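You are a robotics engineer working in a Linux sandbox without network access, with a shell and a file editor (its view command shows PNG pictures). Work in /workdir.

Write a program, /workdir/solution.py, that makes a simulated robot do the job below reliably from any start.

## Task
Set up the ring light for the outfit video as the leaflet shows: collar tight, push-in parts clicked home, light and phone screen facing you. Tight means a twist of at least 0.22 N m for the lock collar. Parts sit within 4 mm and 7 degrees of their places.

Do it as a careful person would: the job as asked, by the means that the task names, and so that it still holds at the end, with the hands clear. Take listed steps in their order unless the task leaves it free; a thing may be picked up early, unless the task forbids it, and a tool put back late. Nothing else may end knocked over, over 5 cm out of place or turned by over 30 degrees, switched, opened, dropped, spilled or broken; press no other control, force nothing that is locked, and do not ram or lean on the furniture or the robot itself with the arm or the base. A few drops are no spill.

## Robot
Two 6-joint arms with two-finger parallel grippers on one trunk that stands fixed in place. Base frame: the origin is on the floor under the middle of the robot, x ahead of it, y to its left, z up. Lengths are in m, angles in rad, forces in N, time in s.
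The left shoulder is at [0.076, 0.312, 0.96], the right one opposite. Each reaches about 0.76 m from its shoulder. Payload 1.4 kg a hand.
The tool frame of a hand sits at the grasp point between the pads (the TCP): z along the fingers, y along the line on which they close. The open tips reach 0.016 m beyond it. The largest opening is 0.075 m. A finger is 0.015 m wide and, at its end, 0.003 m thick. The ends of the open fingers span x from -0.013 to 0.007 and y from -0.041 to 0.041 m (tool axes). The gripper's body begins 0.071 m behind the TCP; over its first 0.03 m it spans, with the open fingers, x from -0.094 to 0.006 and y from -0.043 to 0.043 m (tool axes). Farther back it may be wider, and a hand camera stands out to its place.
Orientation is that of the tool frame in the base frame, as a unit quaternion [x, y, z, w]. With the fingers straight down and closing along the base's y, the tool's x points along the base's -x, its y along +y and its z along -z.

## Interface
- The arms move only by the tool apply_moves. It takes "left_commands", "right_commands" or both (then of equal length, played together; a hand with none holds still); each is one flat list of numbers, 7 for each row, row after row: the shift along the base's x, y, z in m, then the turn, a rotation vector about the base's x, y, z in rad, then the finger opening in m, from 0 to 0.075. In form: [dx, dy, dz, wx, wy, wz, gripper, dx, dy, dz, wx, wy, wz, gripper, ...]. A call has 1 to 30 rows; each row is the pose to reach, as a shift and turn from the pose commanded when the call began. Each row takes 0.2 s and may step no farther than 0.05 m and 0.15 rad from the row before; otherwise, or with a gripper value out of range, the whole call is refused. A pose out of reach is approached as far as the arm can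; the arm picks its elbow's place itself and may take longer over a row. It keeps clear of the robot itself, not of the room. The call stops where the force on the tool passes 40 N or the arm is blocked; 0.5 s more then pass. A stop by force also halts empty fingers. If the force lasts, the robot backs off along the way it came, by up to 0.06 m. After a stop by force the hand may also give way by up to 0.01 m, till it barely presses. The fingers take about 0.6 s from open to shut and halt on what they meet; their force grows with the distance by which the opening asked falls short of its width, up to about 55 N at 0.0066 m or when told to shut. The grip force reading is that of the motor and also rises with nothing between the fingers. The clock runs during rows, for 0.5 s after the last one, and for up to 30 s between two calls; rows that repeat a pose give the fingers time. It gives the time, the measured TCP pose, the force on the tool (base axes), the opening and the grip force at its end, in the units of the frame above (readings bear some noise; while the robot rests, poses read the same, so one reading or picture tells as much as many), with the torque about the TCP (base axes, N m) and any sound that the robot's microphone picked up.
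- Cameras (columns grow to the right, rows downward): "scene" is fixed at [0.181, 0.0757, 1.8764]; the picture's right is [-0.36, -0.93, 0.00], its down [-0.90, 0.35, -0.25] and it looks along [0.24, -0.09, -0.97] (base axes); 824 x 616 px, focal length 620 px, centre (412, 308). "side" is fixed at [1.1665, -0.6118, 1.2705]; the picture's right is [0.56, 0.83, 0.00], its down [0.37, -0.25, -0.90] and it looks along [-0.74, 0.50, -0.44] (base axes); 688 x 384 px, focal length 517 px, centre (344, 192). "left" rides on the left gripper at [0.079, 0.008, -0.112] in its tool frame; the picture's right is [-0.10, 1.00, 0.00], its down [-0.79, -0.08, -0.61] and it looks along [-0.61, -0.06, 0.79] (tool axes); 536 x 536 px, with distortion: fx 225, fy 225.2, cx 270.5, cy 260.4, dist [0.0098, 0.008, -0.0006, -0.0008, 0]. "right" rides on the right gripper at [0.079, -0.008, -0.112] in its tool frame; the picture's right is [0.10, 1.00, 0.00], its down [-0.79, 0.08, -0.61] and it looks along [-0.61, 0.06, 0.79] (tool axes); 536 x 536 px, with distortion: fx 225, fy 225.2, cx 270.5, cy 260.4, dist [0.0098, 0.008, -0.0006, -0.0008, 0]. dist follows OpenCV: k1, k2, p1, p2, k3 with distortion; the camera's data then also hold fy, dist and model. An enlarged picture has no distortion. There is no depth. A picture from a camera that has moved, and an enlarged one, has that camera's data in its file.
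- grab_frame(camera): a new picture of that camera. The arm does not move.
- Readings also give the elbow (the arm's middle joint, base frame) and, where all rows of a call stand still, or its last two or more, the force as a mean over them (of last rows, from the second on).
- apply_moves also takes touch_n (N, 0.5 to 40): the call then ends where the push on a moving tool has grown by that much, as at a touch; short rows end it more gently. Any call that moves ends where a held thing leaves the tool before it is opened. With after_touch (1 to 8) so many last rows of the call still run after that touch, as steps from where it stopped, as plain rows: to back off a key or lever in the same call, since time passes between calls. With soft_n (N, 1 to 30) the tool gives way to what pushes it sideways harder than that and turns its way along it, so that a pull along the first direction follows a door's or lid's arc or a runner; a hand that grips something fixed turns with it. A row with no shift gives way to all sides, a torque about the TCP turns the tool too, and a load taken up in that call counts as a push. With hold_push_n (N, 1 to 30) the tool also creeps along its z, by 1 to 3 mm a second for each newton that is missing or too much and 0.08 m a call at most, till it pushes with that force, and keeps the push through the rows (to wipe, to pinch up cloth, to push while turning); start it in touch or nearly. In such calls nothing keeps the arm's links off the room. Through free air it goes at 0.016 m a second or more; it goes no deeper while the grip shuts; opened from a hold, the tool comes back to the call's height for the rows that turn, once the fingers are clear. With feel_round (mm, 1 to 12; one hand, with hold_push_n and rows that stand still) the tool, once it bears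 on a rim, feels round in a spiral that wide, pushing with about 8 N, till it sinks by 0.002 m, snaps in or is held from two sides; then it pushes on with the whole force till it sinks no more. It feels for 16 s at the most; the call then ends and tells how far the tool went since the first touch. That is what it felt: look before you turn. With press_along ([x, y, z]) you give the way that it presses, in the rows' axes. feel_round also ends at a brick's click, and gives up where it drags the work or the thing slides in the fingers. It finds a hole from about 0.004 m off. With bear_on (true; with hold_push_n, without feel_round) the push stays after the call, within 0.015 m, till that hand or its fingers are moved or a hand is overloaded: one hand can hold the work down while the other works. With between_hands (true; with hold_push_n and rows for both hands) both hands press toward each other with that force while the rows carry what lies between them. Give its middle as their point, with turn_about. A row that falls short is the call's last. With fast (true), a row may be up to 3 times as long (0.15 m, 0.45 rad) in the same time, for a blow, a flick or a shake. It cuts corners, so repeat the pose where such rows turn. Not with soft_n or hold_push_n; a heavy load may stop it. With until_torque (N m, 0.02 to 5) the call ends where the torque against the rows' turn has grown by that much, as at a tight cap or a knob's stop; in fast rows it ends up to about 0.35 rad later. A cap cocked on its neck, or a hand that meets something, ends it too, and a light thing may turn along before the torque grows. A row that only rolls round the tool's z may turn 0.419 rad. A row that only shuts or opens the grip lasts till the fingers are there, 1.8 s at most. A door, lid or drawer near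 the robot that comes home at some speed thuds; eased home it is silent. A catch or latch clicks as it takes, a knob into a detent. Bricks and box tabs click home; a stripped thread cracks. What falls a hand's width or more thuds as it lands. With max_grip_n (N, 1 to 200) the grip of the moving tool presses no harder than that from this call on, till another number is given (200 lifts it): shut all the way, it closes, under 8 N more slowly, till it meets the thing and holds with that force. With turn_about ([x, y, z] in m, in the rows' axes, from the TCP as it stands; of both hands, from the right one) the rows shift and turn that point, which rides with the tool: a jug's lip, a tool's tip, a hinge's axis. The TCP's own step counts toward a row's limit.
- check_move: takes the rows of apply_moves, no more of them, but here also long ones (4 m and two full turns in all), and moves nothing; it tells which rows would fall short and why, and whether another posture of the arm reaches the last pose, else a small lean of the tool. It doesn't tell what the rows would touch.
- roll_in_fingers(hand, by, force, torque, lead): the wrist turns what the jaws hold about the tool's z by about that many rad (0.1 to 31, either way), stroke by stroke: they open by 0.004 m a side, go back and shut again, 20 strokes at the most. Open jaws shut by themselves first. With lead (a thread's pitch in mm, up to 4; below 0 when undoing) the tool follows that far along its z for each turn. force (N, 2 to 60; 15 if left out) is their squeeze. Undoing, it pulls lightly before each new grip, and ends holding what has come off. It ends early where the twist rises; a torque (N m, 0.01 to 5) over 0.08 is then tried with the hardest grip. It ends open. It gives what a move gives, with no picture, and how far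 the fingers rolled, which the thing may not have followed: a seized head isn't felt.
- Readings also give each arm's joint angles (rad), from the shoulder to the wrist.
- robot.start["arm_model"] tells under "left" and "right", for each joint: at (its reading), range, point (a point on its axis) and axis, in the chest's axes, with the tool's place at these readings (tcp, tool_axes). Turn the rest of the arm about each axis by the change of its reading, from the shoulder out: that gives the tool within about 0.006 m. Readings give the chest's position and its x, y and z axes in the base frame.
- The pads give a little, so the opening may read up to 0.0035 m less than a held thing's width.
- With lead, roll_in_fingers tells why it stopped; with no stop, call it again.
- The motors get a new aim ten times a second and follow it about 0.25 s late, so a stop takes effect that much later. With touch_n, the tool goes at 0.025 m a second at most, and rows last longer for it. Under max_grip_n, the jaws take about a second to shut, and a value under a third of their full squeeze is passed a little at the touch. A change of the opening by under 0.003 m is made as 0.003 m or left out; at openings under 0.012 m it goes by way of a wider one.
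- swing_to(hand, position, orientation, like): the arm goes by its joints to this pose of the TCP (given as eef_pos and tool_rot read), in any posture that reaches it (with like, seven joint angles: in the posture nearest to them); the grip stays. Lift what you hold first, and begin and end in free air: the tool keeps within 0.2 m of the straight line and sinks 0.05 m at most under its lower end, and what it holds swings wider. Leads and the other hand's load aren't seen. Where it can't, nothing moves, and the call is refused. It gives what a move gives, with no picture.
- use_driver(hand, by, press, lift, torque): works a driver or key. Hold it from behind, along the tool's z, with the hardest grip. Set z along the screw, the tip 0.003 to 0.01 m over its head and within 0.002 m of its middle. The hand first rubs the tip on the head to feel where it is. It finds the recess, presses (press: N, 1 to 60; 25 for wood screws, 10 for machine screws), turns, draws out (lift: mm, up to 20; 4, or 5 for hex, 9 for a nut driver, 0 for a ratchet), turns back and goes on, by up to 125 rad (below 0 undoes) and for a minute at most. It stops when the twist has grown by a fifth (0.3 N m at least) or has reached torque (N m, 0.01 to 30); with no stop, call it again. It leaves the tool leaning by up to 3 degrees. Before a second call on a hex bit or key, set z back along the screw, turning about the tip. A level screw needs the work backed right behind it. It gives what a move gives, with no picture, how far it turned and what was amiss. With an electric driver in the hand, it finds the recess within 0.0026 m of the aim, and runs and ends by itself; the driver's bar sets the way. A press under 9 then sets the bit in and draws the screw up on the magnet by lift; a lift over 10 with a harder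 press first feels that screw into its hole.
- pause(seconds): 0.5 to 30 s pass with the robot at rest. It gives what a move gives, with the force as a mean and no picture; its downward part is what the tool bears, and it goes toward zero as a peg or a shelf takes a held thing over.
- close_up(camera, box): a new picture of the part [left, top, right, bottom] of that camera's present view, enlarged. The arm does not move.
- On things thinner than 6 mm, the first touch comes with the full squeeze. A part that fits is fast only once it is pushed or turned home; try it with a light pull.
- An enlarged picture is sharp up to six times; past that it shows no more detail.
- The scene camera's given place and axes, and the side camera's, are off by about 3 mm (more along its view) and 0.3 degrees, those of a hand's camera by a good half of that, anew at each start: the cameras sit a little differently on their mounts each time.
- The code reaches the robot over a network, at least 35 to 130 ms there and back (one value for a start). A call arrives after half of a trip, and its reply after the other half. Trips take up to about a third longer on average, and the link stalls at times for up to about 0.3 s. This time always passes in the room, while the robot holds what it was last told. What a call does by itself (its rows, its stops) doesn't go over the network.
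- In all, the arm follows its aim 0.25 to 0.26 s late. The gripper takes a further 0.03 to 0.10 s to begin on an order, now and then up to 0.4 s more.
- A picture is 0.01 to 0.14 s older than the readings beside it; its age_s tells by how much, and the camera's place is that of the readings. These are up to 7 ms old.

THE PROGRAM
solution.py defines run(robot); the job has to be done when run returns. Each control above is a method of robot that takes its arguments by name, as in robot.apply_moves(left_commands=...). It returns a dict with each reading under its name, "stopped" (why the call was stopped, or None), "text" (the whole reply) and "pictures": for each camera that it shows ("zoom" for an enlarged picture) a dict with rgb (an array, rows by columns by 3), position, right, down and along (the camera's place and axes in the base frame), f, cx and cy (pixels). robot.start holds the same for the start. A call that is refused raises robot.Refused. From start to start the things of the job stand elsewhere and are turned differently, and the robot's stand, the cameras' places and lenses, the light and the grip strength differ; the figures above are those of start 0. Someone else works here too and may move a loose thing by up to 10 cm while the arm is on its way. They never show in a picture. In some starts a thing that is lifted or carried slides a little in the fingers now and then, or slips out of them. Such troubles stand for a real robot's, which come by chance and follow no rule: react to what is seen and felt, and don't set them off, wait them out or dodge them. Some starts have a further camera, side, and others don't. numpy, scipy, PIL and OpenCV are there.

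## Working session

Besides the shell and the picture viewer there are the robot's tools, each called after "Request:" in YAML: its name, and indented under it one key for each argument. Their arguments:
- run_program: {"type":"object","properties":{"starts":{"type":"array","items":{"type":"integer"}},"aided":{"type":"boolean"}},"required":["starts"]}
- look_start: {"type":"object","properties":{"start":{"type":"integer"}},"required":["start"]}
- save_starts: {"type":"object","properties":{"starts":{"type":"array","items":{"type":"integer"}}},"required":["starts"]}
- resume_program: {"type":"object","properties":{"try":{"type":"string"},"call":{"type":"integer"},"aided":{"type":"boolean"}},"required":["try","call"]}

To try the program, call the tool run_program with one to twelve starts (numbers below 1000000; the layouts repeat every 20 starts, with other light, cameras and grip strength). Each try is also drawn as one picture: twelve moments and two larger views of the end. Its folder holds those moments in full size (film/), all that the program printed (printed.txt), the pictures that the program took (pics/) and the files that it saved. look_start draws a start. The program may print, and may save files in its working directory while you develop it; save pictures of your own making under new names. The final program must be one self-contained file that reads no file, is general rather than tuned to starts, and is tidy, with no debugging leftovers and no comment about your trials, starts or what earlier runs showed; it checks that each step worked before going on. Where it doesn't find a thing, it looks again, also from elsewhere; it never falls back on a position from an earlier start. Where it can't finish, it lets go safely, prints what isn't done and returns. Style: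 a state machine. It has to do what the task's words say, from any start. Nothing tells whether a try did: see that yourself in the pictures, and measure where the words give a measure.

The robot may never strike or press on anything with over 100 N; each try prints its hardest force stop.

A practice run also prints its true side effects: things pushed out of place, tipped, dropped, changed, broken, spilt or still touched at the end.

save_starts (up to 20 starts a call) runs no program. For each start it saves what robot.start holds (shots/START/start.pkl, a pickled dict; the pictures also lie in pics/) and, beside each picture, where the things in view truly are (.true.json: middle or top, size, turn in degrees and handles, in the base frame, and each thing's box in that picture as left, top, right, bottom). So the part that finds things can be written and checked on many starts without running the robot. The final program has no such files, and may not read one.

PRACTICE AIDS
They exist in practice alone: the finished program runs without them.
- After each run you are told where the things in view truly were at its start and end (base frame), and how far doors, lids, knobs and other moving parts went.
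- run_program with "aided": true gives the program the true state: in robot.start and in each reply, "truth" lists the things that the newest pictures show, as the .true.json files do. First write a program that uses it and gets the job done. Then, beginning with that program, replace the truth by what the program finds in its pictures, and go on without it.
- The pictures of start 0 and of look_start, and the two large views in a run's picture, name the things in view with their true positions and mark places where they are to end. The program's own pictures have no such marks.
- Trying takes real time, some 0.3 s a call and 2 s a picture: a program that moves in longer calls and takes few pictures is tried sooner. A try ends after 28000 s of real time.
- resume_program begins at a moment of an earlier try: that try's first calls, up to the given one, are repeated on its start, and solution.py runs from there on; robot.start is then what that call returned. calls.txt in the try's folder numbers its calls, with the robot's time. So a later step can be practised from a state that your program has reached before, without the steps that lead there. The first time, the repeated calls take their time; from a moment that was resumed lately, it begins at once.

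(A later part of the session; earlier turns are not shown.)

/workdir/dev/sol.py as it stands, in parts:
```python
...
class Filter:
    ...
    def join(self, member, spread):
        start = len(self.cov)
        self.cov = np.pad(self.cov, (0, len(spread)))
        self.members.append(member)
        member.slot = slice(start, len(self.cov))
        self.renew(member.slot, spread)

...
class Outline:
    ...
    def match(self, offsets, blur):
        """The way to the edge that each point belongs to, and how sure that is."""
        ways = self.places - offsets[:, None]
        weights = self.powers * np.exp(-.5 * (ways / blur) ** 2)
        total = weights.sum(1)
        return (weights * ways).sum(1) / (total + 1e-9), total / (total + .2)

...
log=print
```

```bash
cd /workdir; cat src/e_scene.py
```

```text
# ---------------------------------------------------------------------------------------------------------------------
# The work place: looking at it, and keeping clear of it

SHARPEST_ZOOM = 6
FINEST_SCALE = 4.
GOOD_FIT = .42
SURE_FIT = .68
STARTLING = 30.
EDGE_ON = .2
OUT_OF_REACH = 'out of reach'


class World:
    def __init__(self, robot):
        self.robot, self.state = robot, Filter()
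        self.left, self.right = self.arms = Arm(self, 'left'), Arm(self, 'right')
        picture = robot.start['pictures']['scene']
        self.scene = Frame(self.state, None, camera_pose(picture), [.003, .003, .005] + [.005] * 3)
        self.scene.name, self.scene.picture = 'scene', picture
        self.things = []
        self.board, self.leaflet = self.add('board', BOARD), self.add('leaflet', LEAFLET)
        self.board.local = shift((TABLE_HEIGHT + BOARD_HEIGHT) * UP)
        self.fixtures = [STAND.cloud + robot.start['chest position']]
        self.random = np.random.default_rng(0)
        self.clicked, self.snags = False, []

    def add(self, name, kind):
        self.things.append(Thing(self.state, name, kind))
        return self.things[-1]

    def other(self, arm):
        return self.right if arm is self.left else self.left

    def move(self, **order):
        return self.note(self.robot.apply_moves(**order))

    def note(self, reply):
        for arm in self.arms:
            arm.read(reply)
        self.clicked |= 'snap' in str(reply.get('heard'))
        return reply['stopped'] or (OUT_OF_REACH if OUT_OF_REACH in reply['text'] else None)

    def picture(self, camera, points, margin=.01):
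        """An enlarged picture that takes in these points, or None if they lie outside the camera's view."""
        whole = camera.picture
        size = np.array(whole['rgb'].shape[1::-1])
        local = apply(inv(camera.pose()), points)
        depth = local[:, 2].clip(.03)
        pixels = local[:, :2] / depth[:, None] * whole['f'] + [whole['cx'], whole['cy']]
        rim = margin * whole['f'] / depth.mean()
        low, high = (pixels.min(0) - rim).clip(0, size), (pixels.max(0) + rim).clip(0, size)
        if (high - low).min() < 2 * rim:
            return None
        zoom = max(1, min(SHARPEST_ZOOM, FINEST_SCALE / MM * depth.mean() / whole['f'], *(size / (high - low))))
        corner = ((low + high - size / zoom) / 2).clip(0, size - size / zoom)
        return self.enlarge(camera, np.r_[corner, corner + size / zoom].round().astype(int).tolist())

    def enlarge(self, camera, area):
        picture = self.robot.close_up(camera=camera.name, box=area)['pictures']['zoom']
        if camera.parent:
            camera.parent.read_camera(picture)
        return View(picture, camera)

    def screens(self, camera, thing, placed=True):
        """What may hide the thing from the camera; all that there is, if the thing's place isn't known."""
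        eye = camera.pose()[:3, 3]
        way = thing.middle() - eye
        found = [(hand_hulls(arm.width, False), arm.pose()) for arm in self.arms if arm.camera is camera]
        found += [piece for arm in self.arms if arm.camera is not camera for piece in arm.body(arm.links(), arm.width)]
        for other in self.things:
            if other.known and other is not thing:
                toward = other.middle() - eye
                spans = np.arcsin(np.minimum([other.shape.radius / norm(toward), thing.shape.radius / norm(way)], 1))
                if (unit(toward) @ unit(way) > np.cos(spans.sum()) or spans.max() > 1.5) if placed else not other.rides_on(thing):
                    found.append((other.shape, other.pose()))
        return found

    def fit(self, view, thing):
        """The thing's fit in the view, sought farther afield if it is not well found where it should be."""
        view.T = view.camera.pose()
        cov, screens = self.state.spread(thing, view.camera, thing.middle()), self.screens(view.camera, thing)
        angle = min(1., .03 / thing.shape.radius)
        near = fit_shape(view, thing.shape, thing.pose(), 2 * cov + spread_matrix(.7, angle), screens)
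        if not near or near.merit > SURE_FIT:
            return near
        far = fit_shape(view, thing.shape, thing.pose(), 3 * cov + spread_matrix(4, 5 * angle), screens)
        return far if far and far.merit > near.merit + .08 else near

    def sight(self, view, thing):
        """Fit the thing in the view and learn from it. Returns the fit, or None if it is not there."""
        fit = self.fit(view, thing)
        if not fit or fit.merit < GOOD_FIT:
            return None
        way = fit.about - view.T[:3, 3]
        blur = np.r_[way * (.1 + .3 / fit.outline.scale) * MM / (2 * thing.shape.radius), ORIGIN]
        discount = np.linalg.inv(np.eye(6) + fit.weight @ np.outer(blur, blur))
        if thing.kind.thin and abs(unit(way) @ thing.pose()[:3, 1]) < EDGE_ON:
            discount *= .01
        fit.weight, fit.pull = discount @ fit.weight, discount @ fit.pull
        move = untwist(fit.T @ inv(thing.pose()), fit.about)
        cov = self.state.spread(thing, view.camera, fit.about)
        if move @ np.linalg.solve(np.eye(6) + fit.weight @ cov, fit.weight @ move) > STARTLING:
            thing.allow(move, fit.about)
        self.state.learn(thing, view.camera, fit.T, fit.about, fit.weight, fit.pull)
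        return fit

    def corners(self, thing):
        return apply(thing.pose(), thing.shape.hulls.corners)

    def doubt(self, thing, other, at=None):
        """The largest standard deviation of a point's place against another frame."""
        cov = self.state.spread(thing, other, thing.middle() if at is None else at)
        return np.sqrt(np.linalg.eigvalsh(cov[:3, :3])[-1])

    def look(self, camera, *things, focus=None):
        """One picture of the things (or of the focus points); returns those that were seen."""
        points = np.concatenate([self.corners(thing) for thing in things]) if focus is None else focus
        view = self.picture(camera, points, .006 + 2 * max(self.doubt(thing, camera) for thing in things))
        return [thing for thing in things if view and self.sight(view, thing)]

    def misses(self, thing, mm):
        """Whether the scene camera has a clear view of the thing's place and doesn't find it within about so far."""
        thing.loosen([mm, mm, 0], [0, 0, 0] if thing.parent else [0, 0, np.degrees(thing.shape.sway(mm)).min()])
        view = self.picture(self.scene, self.corners(thing), .015)
        outline = view and Outline(view, thing.shape, thing.pose(), self.screens(self.scene, thing))
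        return bool(view) and outline.count > max(2 * FEW_POINTS, .6 * outline.unscreened) and not self.sight(view, thing)

    def floor(self, points, margin=.003):
        """Height of the board or table under the points."""
        T = self.board.pose()
        local = apply(inv(T), points)
        on_board = (abs(local[..., :2]) < BOARD.shape.high[:2] + margin).all(-1)
        return points[..., 2] - local[..., 2] - BOARD_HEIGHT * ~on_board

    def obstacles(self, arm=None, without=()):
        """Points on all that the arm has to keep clear of."""
        clouds = [apply(thing.pose(), thing.shape.cloud) for thing in self.things
                  if thing.known and thing not in without and not (arm and thing.carrier() is arm)]
        if arm:
            other = self.other(arm)
            clouds += [apply(T, hulls.cloud) for hulls, T in other.body(other.links(), OPEN)]
        return np.concatenate(clouds + self.fixtures).astype('f4')

    def floor_gap(self, pieces):
        corners = np.concatenate([apply(T, hulls.corners) for hulls, T in pieces])
        return (corners[:, 2] - self.floor(corners)).min()

    def gap(self, pieces, cloud, enough=.02):
        """Clearance of convex pieces from the cloud and from the floor."""
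        return min(self.floor_gap(pieces), *(hulls.gap(T, cloud, enough) for hulls, T in pieces))

    def arm_gap(self, arm, q, cloud, opening=None, enough=.02):
        links = arm.true_links(q)
        pieces = arm.body(links, max(arm.opening, arm.width) if opening is None else opening)
        pieces += [(thing.shape.hulls, links[-1] @ inv(arm.pose()) @ thing.pose())
                   for thing in self.things if thing.carrier() is arm]
        return self.gap(pieces, cloud, enough)

    def snag_costs(self, tools):
        """The cost of tool poses that are much like those at which a step has gone wrong."""
        return sum(5 * np.exp(((tools[..., :3, :3] * T[:3, :3]).sum((-1, -2)) - 3) / .15) * (norm(tools[..., :3, 3] - T[:3, 3]) < .1)
                   for T in self.snags)

    def route(self, arm, goal, opening):
        """A way through joint space that keeps clear of everything."""
        if goal[2] < .3 or (np.minimum(goal - LOWEST, HIGHEST - goal) < 0).any():
            raise Setback(f'the {arm.side} arm cannot reach there')
        cloud, start = self.obstacles(arm), arm.q
        ends = [self.arm_gap(arm, q, cloud, opening) for q in (start, goal)]

        def span(a, b):
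            return abs(a - b) @ [.5, .5, .4, .25, .17, .12]

        def dense(vias):
            stops = [start, *vias, goal]
            legs = [np.linspace(a, b, int(span(a, b) / .03) + 2)[1:] for a, b in zip(stops, stops[1:])]
            return np.concatenate([[start], *legs])

        def clear(path):
            tips = arm.tool(path)[:, :3, 3]
            needed = np.minimum(ends[0] + .2 * norm(tips - tips[0]), ends[1] + .2 * norm(tips - tips[-1])).clip(None, .022)
            return all(self.arm_gap(arm, path[k], cloud, opening) > needed[k] - .004 for k in self.random.permutation(len(path)))

        def escapes(q):
            lifts = arm.solve(raised(arm.true_links(q)[-1], np.array([.05, .1, .16])))
            tucked = [q + share * (arm.home - q) * [0, 1, 1, 1, 0, 0] for share in (.3, .6, 1)]
            leaned = [q + [0, -angle, angle / 2, 0, 0, 0] for angle in (.3, .6)]
            return [[via] for via in [*lifts, *tucked, *leaned] if np.isfinite(strain(via))] + [[]]

        ways = [a + b for a in escapes(start) for b in escapes(goal)]
        ways.sort(key=lambda vias: len(dense(vias)))
        strays = (start + goal + arm.home) / 3 + self.random.normal(size=(150, 6)) * .45
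        ways += [[*self.pick(escapes(start)), via, *self.pick(escapes(goal))] for via in strays[np.isfinite(strain(strays))]]
        for vias in ways:
            path = dense(vias)
            if clear(path):
                return path
        raise Setback(f'the {arm.side} arm finds no clear way')

    def pick(self, choices):
        return choices[self.random.integers(len(choices))]

    def travel(self, arm, goal, opening=None, pace=.036):
        """Move an arm to joint readings through free air."""
        widest = max(arm.opening, arm.width, opening or 0)
        stopped = arm.follow(arm.paced(self.route(arm, goal, widest), pace), opening)
        if stopped:
            raise Setback(f'the {arm.side} arm was stopped: {stopped}')

    def stow(self):
        """Choose for each arm a resting posture that hides little of the table from the scene camera, and go there."""
        table = np.stack(np.meshgrid(np.arange(.27, .6, .03), np.arange(-.7, .6, .03), TABLE_HEIGHT), -1).reshape(-1, 3)
        for arm in self.arms:
            def hidden(q):
                pieces = arm.body(arm.true_links(q), OPEN)
                return np.any([hulls.hides(T, self.scene.pose()[:3, 3], table) for hulls, T in pieces], 0).sum()

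            postures = [arm.home + [swing * arm.sign, -lean, lean, 0, 0, 0] for swing, lean in ((0, 0), (.2, .1), (.4, .2), (.6, .3))]
            arm.home = min(postures, key=hidden)
            self.park(arm)

    def park(self, arm):
        if not arm.parked():
            self.travel(arm, arm.home)

    def visit(self, point, distance, liking=None):
        """Bring the camera of the nearer arm, or else of the other, to where it sees the point. Returns that arm."""
        for arm in sorted(self.arms, key=lambda arm: norm(arm.shoulder - point)):
            self.park(self.other(arm))
            q = self.vantage(arm, point, distance, liking)
            if q is not None:
                self.travel(arm, q)
                return arm
        return None

    def vantage(self, arm, point, distance, liking=None):
        """Joint readings from which the arm's camera has a clear view of the point."""
        bearing, dip, lean, far = (grid.ravel() for grid in np.meshgrid(
            np.radians(np.arange(-180, 180, 15)), np.radians([20, 32, 45, 58, 70]), [.1, .35], distance * np.array([1, 1.3, 1.7])))
        ways = np.c_[np.cos(bearing) * np.cos(dip), np.sin(bearing) * np.cos(dip), -np.sin(dip)]
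        tools = shift(point - ways * far[:, None]) @ turn(2, bearing) @ turn(1, PI / 2 + dip + lean) @ shift(-arm.mount[:3, 3])
        q = arm.solve(tools)
        costs = .3 * strain(q) + 2 * (far / distance - 1) + .1 * abs(q - arm.q).sum(1) + (liking(ways, q) if liking else 0)
        cloud, other = self.obstacles(arm), self.other(arm)
        screens = [(thing.shape, thing.pose()) for thing in self.things if thing.known] + other.body(other.links(), other.width)
        for k in np.argsort(costs)[:np.isfinite(costs).sum()]:
            eye, near = point - ways[k] * far[k], [point - ways[k] * .035]
            if self.arm_gap(arm, q[k], cloud, enough=.04) > .035 and not any(s.hides(T, eye, np.array(near))[0] for s, T in screens):
                return q[k]
        return None
```

```bash
cd /workdir; cat src/g_find.py
```

```text
# ---------------------------------------------------------------------------------------------------------------------
# Finding things: colour tells where to look, the fit of the model's edges tells what is there and how it lies

CELL = .003
CHART = np.stack(np.meshgrid(np.arange(.1, 1., CELL), np.arange(-.9, .8, CELL), TABLE_HEIGHT + .018), -1)[:, :, 0]
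USUAL_FELT = np.array([.02, -.05, 0])
SEARCH_SPOTS = ((.3, 0, 0), (.22, .18, 0), (.46, 0, 0), (.25, -.14, 0), (0, -.05, 0), (-.28, -.1, 0), (-.25, .1, 0))
GLARE = 265
SURE_FIND = 1.
FAIR_FIND = .8

# Tones against the felt's (log of red over green, of blue over green, of brightness): mean and spread
PALETTE = {'felt': ((0, 0, 0), (.03, .04, .2)), 'wood': ((.1, -.13, .15), (.04, .06, .3)),
           'white': ((-.06, .08, .45), (.05, .06, .25)), 'black': ((-.07, .12, -.4), (.05, .07, .2)),
           'grey': ((-.09, .14, -.05), (.05, .06, .35)), 'copper': ((.18, -.03, .1), (.07, .07, .5)),
           'yellow': ((.11, -.65, -.1), (.08, .22, .4)), 'blue': ((-.32, .44, 0), (.14, .18, .4)),
           'red': ((.68, .08, -.3), (.22, .1, .4)), 'pink': ((.46, .23, 0), (.15, .1, .4))}


def tones(rgb):
    red, green, blue = np.moveaxis(np.log(rgb), -1, 0)
    return np.stack([red - green, blue - green, (red + green + blue) / 3], -1)


def likeness(tone, colour, slack=ORIGIN):
    mean, spread = PALETTE[colour]
    return np.exp(-.5 * (((tone - mean) / np.add(spread, slack)) ** 2).sum(-1))


def grown(mask, distance):
    return cv2.distanceTransform((~mask).astype('u1'), cv2.DIST_L2, 5) <= distance / CELL


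def contrast(field, inner, outer):
    """At each cell, the field's mean over the inner mask less its mean over the outer one."""
    return cv2.filter2D(field.astype('f4'), -1, (inner / inner.sum() - outer / outer.sum()).astype('f4'), borderType=cv2.BORDER_CONSTANT)


def lying_turns(kind, ups, step):
    """The rotations of a part that lies with one of these directions upward."""
    turns = []
    for up in ups:
        yaws = np.arange(0, 2 * PI / (kind.turns if abs(up[2]) == 1 else 1) - .01, step)
        if kind.turns != 2 or (up[0], up[1]) >= (0, 0):
            turns += list(turn(2, yaws[:1] if kind.round and abs(up[2]) == 1 else yaws) @ upright(up))
    return np.array(turns)


def leaning_ups(kind):
    """Directions that may be upward in a part that leans on something."""
    ups = [(1, 0, z) for z in (-2, -.5, .5, 2)] if kind.round else itertools.product((-1, 0, 1), repeat=3)
    return [unit(np.array(up)) for up in ups if np.count_nonzero(up) > 1]


class Chart:
    """The table top as a camera's whole picture shows it, drawn from above."""

    def __init__(self, world, camera):
        self.world, self.view = world, world.enlarge(camera, [0, 0, *camera.picture['rgb'].shape[1::-1]])
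        pixels = self.view.project(CHART)[0]
        self.inside = ((pixels > 0) & (pixels < self.view.size)).all(-1)
        self.tones = tones(self.view.sample(pixels))

    def board_poses(self):
        """Where a patch of felt of the board's size has wood round it, the likeliest first."""
        warmth = self.tones[..., 0] - self.tones[..., 1]
        warmth = (warmth - np.median(warmth[self.inside & (abs(CHART[..., 0] - .55) < .2)])).clip(-.15, .15) * self.inside
        cells, offers = np.stack(np.meshgrid(*[np.arange(-170, 171) * CELL] * 2, 0), -1)[:, :, 0], []
        for yaw in np.radians(np.arange(-110, -69, 2)):
            beyond = (abs(cells @ turn(2, yaw)[:3, :2]) - BOARD.shape.high[:2]).max(-1)
            score = contrast(warmth, abs(beyond - .018) < .012, abs(beyond + .022) < .012)
            spot = CHART[np.unravel_index(score.argmax(), score.shape)]
            offers.append((score.max(), shift([*spot[:2], TABLE_HEIGHT + BOARD_HEIGHT]) @ turn(2, yaw)))
        return [T for _, T in sorted(offers, key=lambda offer: -offer[0])]

    def share(self, colour):
        """For each cell, how surely it has this colour and not the floor's."""
        felt = self.inside & (abs(apply(inv(self.world.board.pose()), CHART)[..., :2]) < BOARD.shape.high[:2] - .02).all(-1)
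        tone = self.tones - np.median(self.tones[felt if felt.any() else self.inside], 0)
        own = likeness(tone, colour)
        return self.inside * own / (own + likeness(tone, 'felt') + likeness(tone, 'wood') + .05)

    @cached_property
    def table(self):
        """The cells that lie within the outline of the wooden top."""
        local = apply(inv(self.world.board.pose()), CHART)[..., :2]
        wood = (cv2.blur(self.share('wood'), (3, 3)) > .35) & (abs(local - [0, .06]) < [.75, .31]).all(-1)
        cells = np.argwhere(wood | (abs(local) < BOARD.shape.high[:2]).all(-1))[:, ::-1].astype('i4')
        return cv2.fillConvexPoly(np.zeros(wood.shape, 'u1'), cv2.convexHull(cells), 1)

    def spots(self, thing, count=4):
        """Where the thing's colour fills its footprint and no more, away from what is known."""
        shape, share = thing.shape, self.share(thing.shape.lofts[0].colour)
        cells = np.nonzero(share * self.table > .05)
        below = CHART[cells] + .012 * unit(CHART[cells] - self.view.T[:3, 3])
        for screen, T in self.world.screens(self.view.camera, thing, False):
            share[cells] *= 1 - .75 * screen.hides(T, self.view.T[:3, 3], below)
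        half, score = int(shape.radius / CELL) + 8, 0
        for T in lying_turns(thing.kind, thing.kind.rests, np.clip(.012 / shape.radius, PI / 36, PI / 6)):
            if heading(T) >= 0:
                foot = np.zeros((2 * half + 1,) * 2, bool)
                foot[tuple((apply(T, shape.cloud - shape.middle)[:, 1::-1] / CELL + half + .5).astype(int).T)] = True
                foot = ~grown(~grown(foot, .006), .006)
                score = np.maximum(score, contrast(share, foot, grown(foot, .018) & ~grown(foot, .006)))
        score *= self.table * (abs(apply(inv(self.world.board.pose()), CHART)[..., 0]) < BOARD.shape.high[0] + .14)
        least = max(.12, .55 * score.max())
        for _ in range(count):
            spot = CHART[np.unravel_index(score.argmax(), score.shape)]
            if score.max() > least:
                log('    spot', thing.name, (spot * 1e3).round(), '%.2f' % score.max())
                yield spot
            score[norm(CHART - spot) < min(shape.radius, .04)] = 0

    def clutter(self):
        """Points on the heap of red cloth that lies beside the board."""
        cloth = cv2.blur(self.share('red') * self.table, (9, 9)) > .3
        cloth &= grown(~grown(~cloth, .04), .075)
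        depth = cv2.distanceTransform(grown(cloth, .012).astype('u1'), cv2.DIST_L2, 5)[::4, ::4] * CELL
        return CHART[::4, ::4][depth > 0] + np.outer(np.minimum(2 * depth[depth > 0], .09), UP)


def agreement(view, shape, T, screens):
    """How well the picture's colours bear out the shape at T."""
    corners = view.project(apply(T, shape.hulls.corners))[0].clip(0, view.size)
    pixels = np.stack(np.meshgrid(*np.linspace(corners.min(0), corners.max(0), 70).T), -1).reshape(-1, 2)
    eye, rays = view.T[:3, 3], view.rays(pixels)
    first, lofts = shape.cast(apply(inv(T), eye), apply(inv(T), eye + rays))
    hit = np.flatnonzero(lofts >= 0)
    for screen, place in screens:
        hit = hit[~screen.hides(place, eye, eye + rays[hit] * first[hit, None])]
    rgb, colours = view.sample(pixels[None])[0, hit], np.array([loft.colour for loft in shape.lofts])[lofts[hit]]
    marks = [np.maximum(likeness(tones(rgb) - USUAL_FELT, colour, [.05, .06, np.inf]), .7 * (rgb.max(1) > GLARE))[colours == colour]
             for colour in set(colours)]
    return sum(np.sqrt(len(mark)) * mark.mean() for mark in marks) / (1 + sum(np.sqrt(len(mark)) for mark in marks))


def best_guise(view, kind, fits, screens):
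    """The fit that explains most edges and colours, among these and the foremost turned end for end, with its mark."""
    shape, fits = kind.shape, list(filter(None, fits))
    if not fits:
        return 0, None
    length = np.median([fit.outline.count * fit.outline.step for fit in fits])

    def evidence(fit):
        return (fit.merit - .35) * fit.outline.count * fit.outline.step / length + .05 * fit.T[2, 2] ** 3

    fits = sorted(fits, key=evidence)[-4:]
    for fit, axis in itertools.product(fits[-1:], range(1 if kind.round else 3)):
        T = fit.T @ twist(np.r_[ORIGIN, PI * np.eye(3)[axis]], shape.middle)
        fits.append(refine(view, shape, T, T, shape.spread(3, T), screens, max(2, 2 * fit.outline.scale)))
    marks = [(.6 * agreement(view, shape, fit.T, screens), fit) for fit in filter(None, fits)]
    log('      guises', *['%.2f/%.2f/%.2f/%.0f' % (mark, fit.merit, evidence(fit), np.degrees(np.arccos(fit.T[2, 2]))) for mark, fit in marks])
    colour, fit = max(marks, key=lambda mark: mark[0] + evidence(mark[1]))
    return colour + fit.merit - .6 * max(0, .8 - fit.outline.count / fit.outline.unscreened), fit


def recognise(world, view, thing, spot, ups):
    """The best fit of a part that lies about a spot with one of these directions upward, and its mark."""
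    shape, starts, eye = thing.shape, [], view.T[:3, 3]
    screens = world.screens(view.camera, thing, False)
    turns = lying_turns(thing.kind, ups, np.clip(.012 / shape.radius, PI / 36, PI / 12))
    for T in resting(world, shape, shift(spot) @ turns @ shift(-shape.middle)):
        rise = apply(T, shape.middle)[2] - spot[2]
        T = shift((spot - eye) * rise / (spot - eye)[2] * [1, 1, 0]) @ T
        outline = Outline(view, shape, T, (), 120)
        if outline.count >= FEW_POINTS:
            move, score = outline.slide(14 * outline.scale)
            a, b = view.rays(view.project(apply(T, shape.middle))[0] + [[0, 0], move])
            starts.append((score, shift((b / b[2] - a / a[2]) * (spot[2] + rise - eye[2])) @ T))
    blur = np.clip(.08 * shape.radius * view.f / norm(spot - eye), 3, 12)
    starts = [T for _, T in sorted(starts, key=lambda start: -start[0])[:10]] + [thing.pose()] * thing.known
    fits = [refine(view, shape, T, T, shape.spread(5, T), screens, blur) for T in starts]
    others = [other.middle() for other in world.things if other.known and other is not thing and other.kind.loose]
    fits = [fit for fit in filter(None, fits) if all(norm(apply(fit.T, shape.middle) - middle) > .015 for middle in others)]
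    return best_guise(view, thing.kind, fits, screens)


def find(world, camera, thing, spots):
    """Look closely at each spot. Returns whether the thing was at one of them."""
    best, views = (FAIR_FIND, None), []
    for spot in spots:
        view = world.picture(camera, spot + box(*[(-1, 1)] * 3) * thing.shape.radius / MM)
        if view:
            views.append((recognise(world, view, thing, spot, thing.kind.rests), view, spot))
            best = max(best, views[-1][0], key=lambda mark: mark[0])
        if best[0] > SURE_FIND:
            break
    for _, view, spot in views[:2 * (best[0] <= SURE_FIND and thing.shape.radius < .1)]:
        best = max(best, recognise(world, view, thing, spot, leaning_ups(thing.kind)), key=lambda mark: mark[0])
    thing.known, thing.examined = bool(best[1]), False
    if thing.known:
        thing.put(best[1].T, 5, 0)
        thing.jolt(5)
        thing.known = bool(world.sight(best[1].outline.view, thing))
        rest = resting(world, thing.shape, thing.pose())
        if abs(rest - thing.pose()).max() < .012:
            thing.tie(world.board, rest, [np.inf, np.inf, 2.5], np.inf)
    return thing.known


def look_at_board(world, camera):
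    halves = [apply(world.board.pose(), box(x, (-170, 170), (0,))) for x in ((-445, 0), (0, 445))]
    return any([world.look(camera, world.board, focus=half) for half in halves])


def find_board(world, chart):
    for T in chart.board_poses()[:3]:
        world.board.put(T, [6, 6, .5], [.05, .05, 1])
        if world.sight(chart.view, world.board) and look_at_board(world, chart.view.camera):
            return True
    world.board.known = False
    return False


def find_leaflet(world, chart):
    """The leaflet stands somewhere behind the board."""
    leaflet, fits = world.leaflet, []
    for x in np.arange(-.2, .21, .1):
        leaflet.put(world.board.pose() @ shift([x, .21, -BOARD_HEIGHT]), [15, 35, .5], [.1, .1, 3])
        fits.append(world.fit(chart.view, leaflet))
    fit = max(filter(None, fits), key=lambda fit: fit.quality, default=None)
    leaflet.known = bool(fit) and fit.quality > GOOD_FIT
    if leaflet.known:
        leaflet.put(resting(world, leaflet.shape, fit.T), 5, 1)
    return leaflet.known


def find_in_holder(world, camera, thing):
    thing.put(world.board.pose() @ shift(np.array(HOLDERS[thing.kind]) * MM), [3, 3, 1], [2, 2, 2])
    thing.known = bool(world.look(camera, thing))
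    return thing.known


def find_room(world):
    """Find the board and what stands round it, with a hand's camera if the scene camera doesn't show it."""
    for arm in (None, *world.arms):
        if arm:
            world.visit(arm.shoulder * [0, .5, 0] + [.5, 0, TABLE_HEIGHT], .4, lambda ways, _: 4 * ways[:, 2])
        chart = Chart(world, arm.camera if arm else world.scene)
        if find_board(world, chart):
            find_leaflet(world, chart)
            world.fixtures[1:] = [chart.clutter()]
            return
    raise Setback('no camera finds the board')


def seek(world, camera, things):
    """Look with one camera for those of the things that aren't known. Returns those that stay missing."""
    missing = [thing for thing in things if not thing.known]
    chart = Chart(world, camera) if missing else None
    if missing and not world.leaflet.known:
        find_leaflet(world, chart)
    return [thing for thing in missing if not (thing.kind in HOLDERS and find_in_holder(world, camera, thing)
                                               or find(world, camera, thing, chart.spots(thing)))]


def something_moved(world, things):
    """Whether any of the things has gone from its place; its colour in one picture tells which to look at closely."""
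    view = world.picture(world.scene, np.concatenate([world.corners(thing) for thing in things]))
    for thing in things:
        if view and agreement(view, thing.shape, thing.pose(), world.screens(world.scene, thing)) < .55 and world.misses(thing, 2):
            thing.known = False
    return not all(thing.known for thing in things)


def examine(world, thing):
    """Make sure from near by how a part lies. The remote is viewed from where its button should be, until that is seen."""
    for _ in range(0 if thing.examined else 2):
        T = thing.pose()

        def liking(ways, _):
            if thing.kind is REMOTE:
                return -4 * np.minimum(ways @ T[:3, 1], .7)
            return 3 * (ways[:, 2] + .75) ** 2 + (thing.kind is WINDSHIELD) * -1.5 * np.minimum(ways @ T[:3, 2], .5)

        arm = world.visit(thing.middle(), .16 + thing.shape.radius / 2, liking)
        if not arm:
            return
        if not find(world, arm.camera, thing, [thing.middle()]):
            raise Setback(f'the {thing.name} is not where it was')
        front = -thing.pose()[:3, 1]
        thing.examined = thing.kind is not REMOTE or unit(arm.camera.pose()[:3, 3] - thing.middle()) @ front > .25
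        if thing.examined or front[2] < -.8:
            return
```

```bash
cd /workdir/runs; ls | tail -15; for d in 046_*; do echo == $d; grep -E "^(HEIGHT|DOUBT|SEATED|SETBACK|PRESSED)|STATE (insert|press)" $d/log.txt | cut -c1-150 | awk '/STATE insert/{printf "\n%s %s: ", $3,$4; next} /DOUBT/{printf "D%.1f ", $2; next} /HEIGHT/{sub("HEIGHT",""); printf "H%s ", $0; next} /SEATED/{printf "| %s ", $0; next} {printf "%s ", $0}' | grep -E "H |SETBACK|PRESSED" | cut -c1-600; done | head -150
```

```text
043_start77
044_start69
045_start77
046_start80
046_start82
046_start83
046_start86
046_start87
046_start88
046_start89
046_start90
046_start91
046_start93
046_start96
046_start97
== 046_start80
== 046_start82
== 046_start83
== 046_start86
== 046_start87
== 046_start88
== 046_start89
== 046_start90
== 046_start91
== 046_start93
== 046_start96
== 046_start97
```

```bash
cd /workdir/runs; grep -E "HEIGHT|DOUBT|SEATED|SETBACK|PRESSED|STATE (insert|press)" 046_start91/log.txt | cut -c1-170 | head -60
```

```text
#114 STATE insert battery t 155.0 wall 324
#119 DOUBT 0.7566731359433299
#129 HEIGHT [ 0.08 -0.06  4.59 -9.54  4.98  1.26]
#137 SEATED battery True True [-90.79 -36.28  17.36] tilt 1.6
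#148 STATE insert second battery t 200.7 wall 407
#154 DOUBT 1.180002802296288
#168 HEIGHT [  2.57  -1.93   4.61  -3.48 -20.56 -25.24]
#175 DOUBT 0.6601970642312988
#190 HEIGHT [  2.35  -0.7    6.07 -11.81   1.21 -16.99]
#197 DOUBT 0.6644123729054919
#210 HEIGHT [  2.38  -0.33   3.8    5.44   6.65 -15.25]
#214 HEIGHT [  2.78  -0.37   3.1   -0.6   -0.81 -23.78]
#218 SEATED second battery True False [-23.49 -33.56  19.53] tilt 1.5
#218 STATE press second battery t 315.4 wall 677
#234 PRESSED True
#235 SEATED second battery True True [-23.81 -35.89  16.4 ] tilt 0.5
#248 STATE insert remote t 361.7 wall 743
#253 DOUBT 1.1366796811137598
#264 HEIGHT [ 0.72  0.32 -0.84 -6.16 -4.25  2.18]
#268 SEATED remote True False [ 97.83 -35.76  15.02] tilt 0.6
#272 SETBACK the knob is not where it was in ['fetch', 'examine']
#298 STATE insert knob t 434.2 wall 874
#302 DOUBT 1.1031005838484873
#316 HEIGHT [ 0.16  0.41  0.36 -4.05 -5.88 -4.95]
#324 SEATED knob True True [ 42.12 -36.33  15.34] tilt 0.4
#361 STATE insert crossbar t 550.4 wall 1060
#366 DOUBT 0.8280170940250454
#376 HEIGHT [ -0.38  -1.6    0.8   -9.68   5.54 -11.39]
#380 SEATED crossbar True False [ 1.71 44.45 75.87] tilt 1.0
#393 STATE insert collar t 599.6 wall 1131
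#398 DOUBT 1.0787623726285314
#408 HEIGHT [-0.15  0.34 -1.29 -5.05  3.26 -3.61]
#412 SEATED collar True False [-0.2  44.72 94.85] tilt 0.3
#560 STATE insert cradle t 945.9 wall 1677
#564 DOUBT 0.9352174610905659
#571 HEIGHT [ -2.19   0.21   1.08  -0.78  39.81 -11.36]
#580 SEATED cradle True False [-135.48   -2.     12.82] tilt 3.0
#580 STATE press cradle t 970.6 wall 1733
#596 PRESSED True
#597 SEATED cradle True True [-135.23   -1.64   11.46] tilt 2.8
#609 STATE insert microphone t 1013.5 wall 1797
#614 DOUBT 1.0549774902944935
#623 HEIGHT [  8.48   2.06   1.8    8.1  -34.39   9.85]
#628 DOUBT 1.1895371217464934
#640 HEIGHT [  3.05   0.76   1.25   4.56 -14.1    5.66]
#647 SEATED microphone True False [134.19   5.2   13.76] tilt 2.2
#647 SETBACK the microphone is not in its seat in ['inspect']
#667 STATE insert microphone t 1094.0 wall 1957
#672 DOUBT 0.9982821842852592
#679 HEIGHT [ 0.25  0.55  0.58 -4.92 -4.74  6.66]
#686 SEATED microphone True True [135.25  -0.22  11.17] tilt 0.9
#698 STATE insert windshield t 1139.4 wall 2037
#705 DOUBT 1.8129712172920815
#718 HEIGHT [-0.13  0.28  0.96 -7.3   6.65 -2.46]
#726 SEATED windshield True True [ 0.08 -0.18 46.69] tilt 0.1
#739 STATE insert ring light t 1205.2 wall 2147
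#743 DOUBT 2.330380874285142
#751 HEIGHT [  1.12  -6.01  -0.21 -25.04 -18.65  -8.51]
#756 DOUBT 2.0573831864116925
#764 HEIGHT [  1.    -6.4    0.12 -29.1  -25.61 -28.74]
```

```bash
cd /workdir/runs; cat > /tmp/s.py <<'E'
import glob,re,collections
rows=collections.defaultdict(list)
for d in sorted(glob.glob('/workdir/runs/046_*')):
    cur=None
    for l in open(d+'/log.txt'):
        m=re.match(r'#(\d+) (.*)',l)
        if not m: continue
        s=m.group(2)
        if s.startswith('STATE insert'):
            name=s[13:s.index(' t ')];cur=[d[-2:]];rows[name].append(cur)
        elif cur is None: continue
        elif s.startswith('DOUBT'): cur.append('D%.1f'%float(s.split()[1]))
        elif s.startswith('HEIGHT'):
            v=[float(x) for x in s[s.index('[')+1:s.index(']')].split()];cur.append('H(%.1f,%.1f,t%.0f)'%((v[0]**2+v[1]**2)**.5,v[2],(v[3]**2+v[4]**2)**.5*.0573))
        elif s.startswith('SEATED'):
            cur.append('S'+('+' if ' True True' in s else '-' if ' True False' in s else '?'))
        elif s.startswith('PRESSED'): cur.append('P')
        elif s.startswith('SETBACK'): cur.append('SETBACK')
        elif s.startswith('STATE tick_off'): cur=None
for k,v in rows.items():
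    print('==',k)
    for r in v: print('  ',' '.join(r))
E
python /tmp/s.py
```

```text
== battery
   80 D0.7 H(0.4,5.1,t1) S+
   82 D0.7 H(0.1,4.4,t1) S+
   83 D0.7 H(1.0,6.5,t1) S+
   86 D0.8 H(0.3,4.9,t1) S+
   87 D0.8 H(1.0,4.7,t1) H(1.3,3.3,t1) S- P S+
   88 D0.8 H(0.7,5.1,t1) H(0.5,2.9,t1) S- P S+
   89 D0.7 H(0.4,5.3,t1) S+
   90 D0.7 H(1.4,5.8,t0) S+
   91 D0.8 H(0.1,4.6,t1) S+
   93 D0.7 H(0.4,4.8,t1) S+
   96 D0.7 H(0.7,5.7,t1) S+
   97 D0.8 H(0.3,5.5,t0) S+
== second battery
   80 D0.7 H(7.8,10.0,t1) D0.7 H(0.2,4.7,t1) S+
   82 D0.7 H(4.5,9.6,t0) D0.7 H(0.9,5.9,t1) S+
   83 D0.6 H(0.6,5.5,t2) S+
   86 D0.7 H(0.7,5.1,t1) S+
   87 D0.8 H(1.3,5.2,t1) S+
   88 D0.7 H(0.6,5.0,t1) S+
   89 D0.6 H(0.4,4.9,t1) S+
   90 D0.8 H(0.2,4.1,t1) S+
   91 D1.2 H(3.2,4.6,t1) D0.7 H(2.5,6.1,t1) D0.7 H(2.4,3.8,t0) H(2.8,3.1,t0) S- P S+
   93 D0.7 H(0.6,5.2,t1) S+
   96 D0.7 H(0.5,5.0,t1) S+
   97 D0.8 H(0.8,4.6,t1) S+
== remote
   80 D1.1 H(0.1,-1.4,t0) S-
   82 D1.2 H(0.7,-0.6,t0) S-
   83 D0.9 H(0.0,-1.5,t1) S-
   86 D0.9 H(0.5,-2.2,t0) S-
   87 D1.1 H(1.4,-1.9,t0) S-
   88 D1.0 H(0.6,-2.4,t1) S-
   89 D1.0 H(0.4,-1.6,t0) S-
   90 D1.0 H(0.3,-1.1,t0) S-
   91 D1.1 H(0.8,-0.8,t0) S-
   93 D1.1 H(1.3,-0.5,t0) S-
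   96 D1.1 H(1.0,-1.7,t1) S-
   97 D0.7 H(1.5,-1.2,t0) S-
== knob
   80 D1.1 H(0.3,0.2,t0) S+
   82 D1.0 H(0.8,-0.6,t1) S- P S+
   83 D1.1 H(0.3,-0.1,t1) S- P S+
   86 D1.1 H(0.5,0.2,t0) S- P S+
   87 D1.1 S+
   88 D1.1 H(0.4,-0.6,t1) S+
   89 D1.1 H(1.4,8.2,t28) H(0.8,4.6,t28) S- SETBACK SETBACK SETBACK SETBACK
   89 D1.3 H(3.7,6.4,t2) H(6.5,4.7,t3) S- SETBACK
   89 D1.1 S+
   90 D1.1 H(0.6,0.7,t0) S+
   91 D1.1 H(0.4,0.4,t0) S+
   93 D1.1 H(0.1,0.2,t1) S+
   96 D1.1 H(0.5,0.6,t1) S+
   97 D1.1 H(0.4,-0.4,t1) S+
== crossbar
   80 D1.0 H(1.1,0.1,t1) S-
   82 D0.7 H(1.1,0.1,t1) S-
   83 D0.7 H(0.5,0.5,t1) S-
   86 D1.2 H(0.6,-0.4,t1) S-
   87 D0.9 H(1.0,-0.3,t1) S-
   88 D1.2 H(0.7,1.0,t0) S-
   89 D1.2 H(0.6,-1.0,t1) S-
   90 D1.5 H(0.6,-0.5,t0) S-
   91 D0.8 H(1.6,0.8,t1) S-
   93 D0.8 H(1.3,0.1,t2) S-
   96 D0.8 H(0.5,-0.9,t0) S-
   97 D1.5 H(0.6,0.7,t1) S-
== collar
   80 D1.1 H(0.2,-1.5,t1) S-
   82 D1.1 H(0.3,-1.5,t1) S-
   83 D1.0 H(0.1,-1.3,t0) S-
   86 D1.1 H(0.4,-2.0,t1) S-
   87 D1.3 H(0.2,-1.7,t0) S-
   88 D1.1 H(0.3,-1.2,t1) S-
   89 D1.0 H(0.1,-1.2,t0) S-
   90 D1.1 H(0.2,-1.4,t0) S-
   91 D1.1 H(0.4,-1.3,t0) S-
   93 D1.0 H(0.1,-1.5,t1) S-
   96 D1.0 H(0.3,-1.4,t1) S-
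   97 D1.2 H(0.4,-1.3,t0) S-
== cradle
   80 D1.0 H(0.3,0.1,t0) S- P S+
   82 D1.0 H(0.8,0.4,t0) S+
   83 D0.9 H(0.4,0.8,t0) S+
   86 D0.9 H(0.2,1.2,t0) S- P S+
   87 D0.9 H(3.5,1.1,t4) S+
   88 D1.0 H(2.2,2.2,t2) S+
   89 D0.9 H(0.9,0.7,t0) S- P S+
   90 D0.9 H(0.5,0.4,t0) S+
   91 D0.9 H(2.2,1.1,t2) S- P S+
   93 D1.0 H(1.2,0.6,t1) S+
   96 D1.0 H(0.8,-0.5,t1) S+
   97 D0.9 H(0.9,0.5,t0) S- P S+
== microphone
   80 D1.3 H(0.1,1.8,t0) S+
   82 D1.3 S+
   83 D1.2 H(1.4,2.5,t1) S+
   86 D1.2 H(1.9,1.9,t7) S- P S+
   87 D1.6 H(1.1,-0.5,t1) S+
   88 D1.2 H(2.1,1.5,t1) S- P S+
   89 D1.2 S+
   90 D1.0 H(1.2,1.2,t1) S+
   91 D1.1 H(8.7,1.8,t2) D1.2 H(3.1,1.2,t1) S- SETBACK
   91 D1.0 H(0.6,0.6,t0) S+
   93 D1.1 H(0.9,1.3,t1) S+
   96 D1.3 H(2.1,1.7,t1) S- P S+
   97 D1.8 H(0.4,2.1,t1) S+
== windshield
   80 D1.0 H(9.9,14.4,t5) D1.1 SETBACK
   80 D0.9 H(1.1,1.5,t1) S+
   82 D2.0 H(0.4,1.3,t3) S+
   83 D1.3 H(0.7,3.0,t1) H(1.2,2.6,t3) S- P S+
   86 D0.9 H(0.4,1.2,t1) S- P S+
   87 D2.1 H(1.3,1.7,t1) S+
   88 D2.0 H(0.9,3.5,t2) S+
   89 D2.1 H(1.2,0.9,t0) S+
   90 D1.2 H(2.8,1.8,t1) S- P S+
   91 D1.8 H(0.3,1.0,t1) S+
   93 D1.5 H(1.2,1.2,t1) S+
   96 D2.0 H(0.9,4.0,t1) S+
   97 D2.2 H(1.1,1.1,t1) S+
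== ring light
   80 D1.6 H(3.2,0.3,t1) S- P S+
   82 D2.7 H(2.1,-2.1,t1) S- P S+
   83 D2.5 H(1.5,-2.3,t1) S- P S+
   86 D2.5 H(2.7,-0.8,t1) S- P S+
   87 D2.2 H(1.1,-0.8,t0) S- P S+
   88 D2.1 H(1.6,-0.9,t0) S- P S+
   89 D2.5 H(3.0,-0.1,t1) S- P S+
   90 D2.4 H(2.4,0.7,t1) S- P S+
   91 D2.3 H(6.1,-0.2,t2) D2.1 H(6.5,0.1,t2) D2.0 H(1.4,16.6,t1) H(0.9,15.8,t1) S? SETBACK SETBACK SETBACK SETBACK SETBACK SETBACK SETBACK SETBACK SETBACK
   93 D2.0 H(1.0,-0.9,t0) S+
   96 D2.0 H(2.8,-0.3,t1) S- P S+
   97 D2.0 H(1.7,1.2,t1) S- P S+
== phone
   80 D9.5 H(2.2,0.7,t0) S-
   82 D1.0 H(0.9,1.5,t1) S-
   83 D4.6 H(1.5,1.6,t1) S-
   86 D1.0 H(0.2,2.6,t0) S-
   87 D1.0 H(0.7,1.1,t3) S-
   88 SETBACK SETBACK SETBACK
   88 D9.0 H(10.3,27.7,t4) D5.2 H(1.1,1.4,t1) S-
   89 D9.8 H(2.5,2.0,t0) S-
   90 D10.1 H(4.1,1.2,t1) S-
   93 D5.3 H(1.0,1.0,t1) S-
   96 D5.0 H(1.4,1.8,t0) S-
   97 D1.0 H(0.9,1.6,t1) S-
```

```bash
cd /workdir/runs; sed -n '470,486p' 046_start89/calls.txt | cut -c1-330; grep -E "^#4(7[3-9]|8[0-4]) " 046_start89/log.txt | cut -c1-260; cat ../src/i_slide.py | sed -n 1,140p; grep -n "def backed" -A4 ../src/a_math.py
```

```text
470 650.0 s swing_to
471 650.8 s apply_moves
472 651.6 s swing_to
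473 652.4 s swing_to
474 652.5 s close_up
475 653.7 s swing_to
476 655.1 s apply_moves
477 655.9 s apply_moves
478 656.7 s swing_to
479 656.9 s close_up
480 658.6 s apply_moves
481 659.4 s apply_moves
482 660.3 s swing_to
483 661.7 s apply_moves
484 668.2 s apply_moves
485 670.6 s apply_moves
486 670.7 s close_up
#474   left base ok  q0.63 s0 n410 moved [0.2 0.1 0.1] 0.1deg cpu0.2
#474   left knob ok  q0.52 s0 n86 moved [ 0.3  0.2 -0.4] 0.7deg cpu0.0
#474 HEIGHT [  0.31   6.54   4.74  30.03 -42.11  -0.33]
#478   move left 8 line let_go at [ 383. -142.  782.] short [-45.9 -16.1  24.6] 0.3deg F [ 1. -4.  0.] w42.8
#478 STATE inspect knob t 656.7 wall 1229
#479   left base ok  q0.60 s0 n398 moved [0.1 0.2 0.5] 0.0deg cpu0.2
#479   left knob ok  q0.46 s10 n94 moved [10.4  5.2  4. ] 8.5deg cpu0.0
#479 SEATED knob True False [ 30.95 -26.36  24.33] tilt 6.0
#479 SETBACK the knob is not in its seat in ['inspect']
#479 STATE recover knob t 656.7 wall 1230
#482   move left 8 line get_clear at [ 382. -141.  780.] short [-45.9 -16.4  25.5] 0.1deg F [-0. -2. -1.] w60.7
#483 STATE survey knob t 661.7 wall 1234
# ---------------------------------------------------------------------------------------------------------------------
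# The base is too heavy to lift, so it is slid and turned by its post. Its places are (x, y, yaw) on the board.

PLATE = np.array([.13, .075])
SWEEP_ROOM = .016
WORK_ROOM = .022
FEET = box((-115, 115), (-60, 60), (0,))
FELT_EDGE = .163
SAFE_EDGE = .14
END_LIFT = .006
END_LIFTS = (8., 10., 12., 14.)
LONGEST_LIFT_LEAD = .07
SLIDE_FRICTION = 9.
FRICTION_RADIUS = .1
SWING_TOLLS = {.06: 0., .03: 3.}


def on_board(world, places):
    return world.board.pose() @ shift(places * [1, 1, 0]) @ turn(2, places[..., 2])


def board_place(world, T):
    local = inv(world.board.pose()) @ T
    return np.r_[local[:2, 3], heading(local)]


def stretch(way):
    """How far a change of place takes the plate's rim."""
    return norm(way[..., :2]) + FRICTION_RADIUS * abs(way[..., 2])


def course_through(*places, spacing=.012):
    legs = [np.linspace(a, b, int(stretch(b - a) / spacing) + 2)[1:] for a, b in zip(places, places[1:]) if stretch(b - a) > MM]
    return np.concatenate([[places[0]], *legs])


def swing(pivot, yaw, radius):
    """Places that bring the plate round to the front about a point near its front edge, so that the post is pulled, not wrung."""
    yaws = np.linspace(yaw, 0, int(abs(yaw) / .22) + 2)
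    return np.c_[pivot[:2] + radius * np.c_[-np.sin(yaws), np.cos(yaws)], yaws]


def plate_gaps(places, points):
    """Distances of points on the board from the plate, at each of its places."""
    away = points[:, :2] - places[:, None, :2]
    c, s = np.cos(places[:, 2:]), np.sin(places[:, 2:])
    local = np.stack([c * away[..., 0] + s * away[..., 1], c * away[..., 1] - s * away[..., 0]], -1)
    return norm((abs(local) - PLATE + .012).clip(0)) - .012


def feet_across(places):
    """How far each foot stands from the board's middle line, at each place."""
    return abs(places[..., 1:2] + np.stack([np.sin(places[..., 2]), np.cos(places[..., 2])], -1) @ FEET[:, :2].T)


def overhang(places):
    return max(feet_across(places).max() - SAFE_EDGE, 0)


def caught(place):
    """Whether a foot hangs over the board's edge, where it would drag the board along."""
    return feet_across(place).max() > FELT_EDGE


def swept_points(world, course):
    """Points over all the floor that the plate passes on its course."""
    x, y = np.meshgrid(np.linspace(-1, 1, 24), np.linspace(-1, 1, 16))
    plate = np.c_[np.c_[x.ravel(), y.ravel()] * (PLATE + SWEEP_ROOM), np.full(x.size, .012)]
    return apply(on_board(world, course[::-2]), plate).reshape(-1, 3)


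def working_cost(world, places):
    """How awkward the arms will find a base that stands at these places."""
    T = on_board(world, places)
    post, socket = (apply(T, np.array([[x, POST[1], 0]]) * MM)[:, 0, :2] for x in (0, -SOCKET))
    reaches = np.c_[norm(post - world.right.shoulder[:2]) - .45, norm(socket - world.left.shoulder[:2]) - .52,
                    norm(post - world.left.shoulder[:2]) - .61].clip(0)
    return reaches @ [25, 15, 25] + reaches ** 2 @ [250, 100, 250]


def slide_plan(world, base):
    """The cheapest course that brings the base round to the front and within easy reach, and the things in its way."""
    start, back = board_place(world, base.pose()), inv(world.board.pose())
    others = [thing for thing in world.things if thing.known and thing is not base and not thing.rides_on(base)]
    outlines = []
    for thing in others:
        points = apply(back @ thing.pose(), thing.shape.cloud)
        points = points[points[:, 2] > .003]
        outlines.append(points[np.unique(np.round(points[:, :2] / .008), axis=0, return_index=True)[1]])
    points, firsts = np.concatenate(outlines), np.cumsum([0] + [len(outline) for outline in outlines[:-1]])
    prices = np.array([{CROSSBAR: 4.}.get(thing.kind, 1.5 if thing.kind.loose else 1e3) + 3 * thing.moves for thing in others])
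    leeway = plate_gaps(start[None], points)[0] - .003

    def met(places, room):
        return np.logical_or.reduceat((plate_gaps(places, points) < np.minimum(room, leeway)).any(0), firsts)

    def swept(*places):
        return met(course_through(*places, spacing=.025), SWEEP_ROOM)

    if caught(start):
        inside = start - [0, np.sign(start[1]) * overhang(start), 0]
        return course_through(start, inside), list(itertools.compress(others, swept(start, inside)))

    def grid(xs, ys):
        return np.array([(x, y, 0) for x in xs for y in ys]) * MM

    goals = np.r_[grid(range(10, 200, 15), range(-78, 50, 15)), [np.clip(start * [1, 1, 0], [0, -.095, 0], [.2, .06, 0])]]
    crowding = np.logical_or.reduceat(plate_gaps(goals, points) < WORK_ROOM * (goals != goals[-1]).any(1)[:, None] * .3
                                      + WORK_ROOM * .7, firsts, 1)
    goal_costs = working_cost(world, goals)
    likely = np.argsort(goal_costs + crowding @ prices)[:40]
    pivots = list(grid(range(-25, 141, 25), range(-85, 16, 20))) if abs(start[2]) > .15 else []
    turns, offers = [], []
    for radius, yaw in itertools.product(SWING_TOLLS, (start[2], start[2] - np.sign(start[2]) * 2 * PI)):
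        for pivot in [start - swing(ORIGIN, yaw, radius)[0], *pivots] if abs(yaw) < 4 else []:
            places = np.r_[[np.r_[start[:2], yaw]], swing(pivot, yaw, radius)]
            before = swept(*places)
            toll = abs(yaw) * (SWING_TOLLS[radius] + .2 * working_cost(world, places[1:]).mean() + 60 * overhang(places[1:]))
            toll += 600 * max(overhang(course_through(*places)) - max(overhang(start), .012), 0)
            toll += 2 * stretch(np.diff(places, axis=0)).sum()
            if before @ prices < 1e3:
                offers += [(toll + 2 * stretch(goals[k] - places[-1]) + goal_costs[k], before | crowding[k], len(turns), goals[k])
                           for k in likely]
                turns.append(places)

    @lru_cache(None)
    def parking_cost(bar, n):
        """The crossbar is so long that a turn has to leave it a place to lie."""
        keep_out = swept_points(world, course_through(*turns[n]))
        return 2 * min(free_places(world, bar, [bar.kind.lying(bar.pose())], (0, PI / 2), 1, keep_out)[1], default=20)

    best = np.inf, None, None
    for cost, hit, n, goal in sorted(offers, key=lambda offer: offer[0] + offer[1] @ prices):
        if cost + hit @ prices >= best[0]:
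            break
        hit = hit | swept(turns[n][-1], goal)
        cost += hit @ prices + sum(parking_cost(thing, n) for thing in itertools.compress(others, hit) if thing.kind is CROSSBAR)
        best = min(best, (cost, hit, (*turns[n], goal)), key=lambda offer: offer[0])
    if best[0] > 1e3:
        raise Setback('the base is hemmed in')
```

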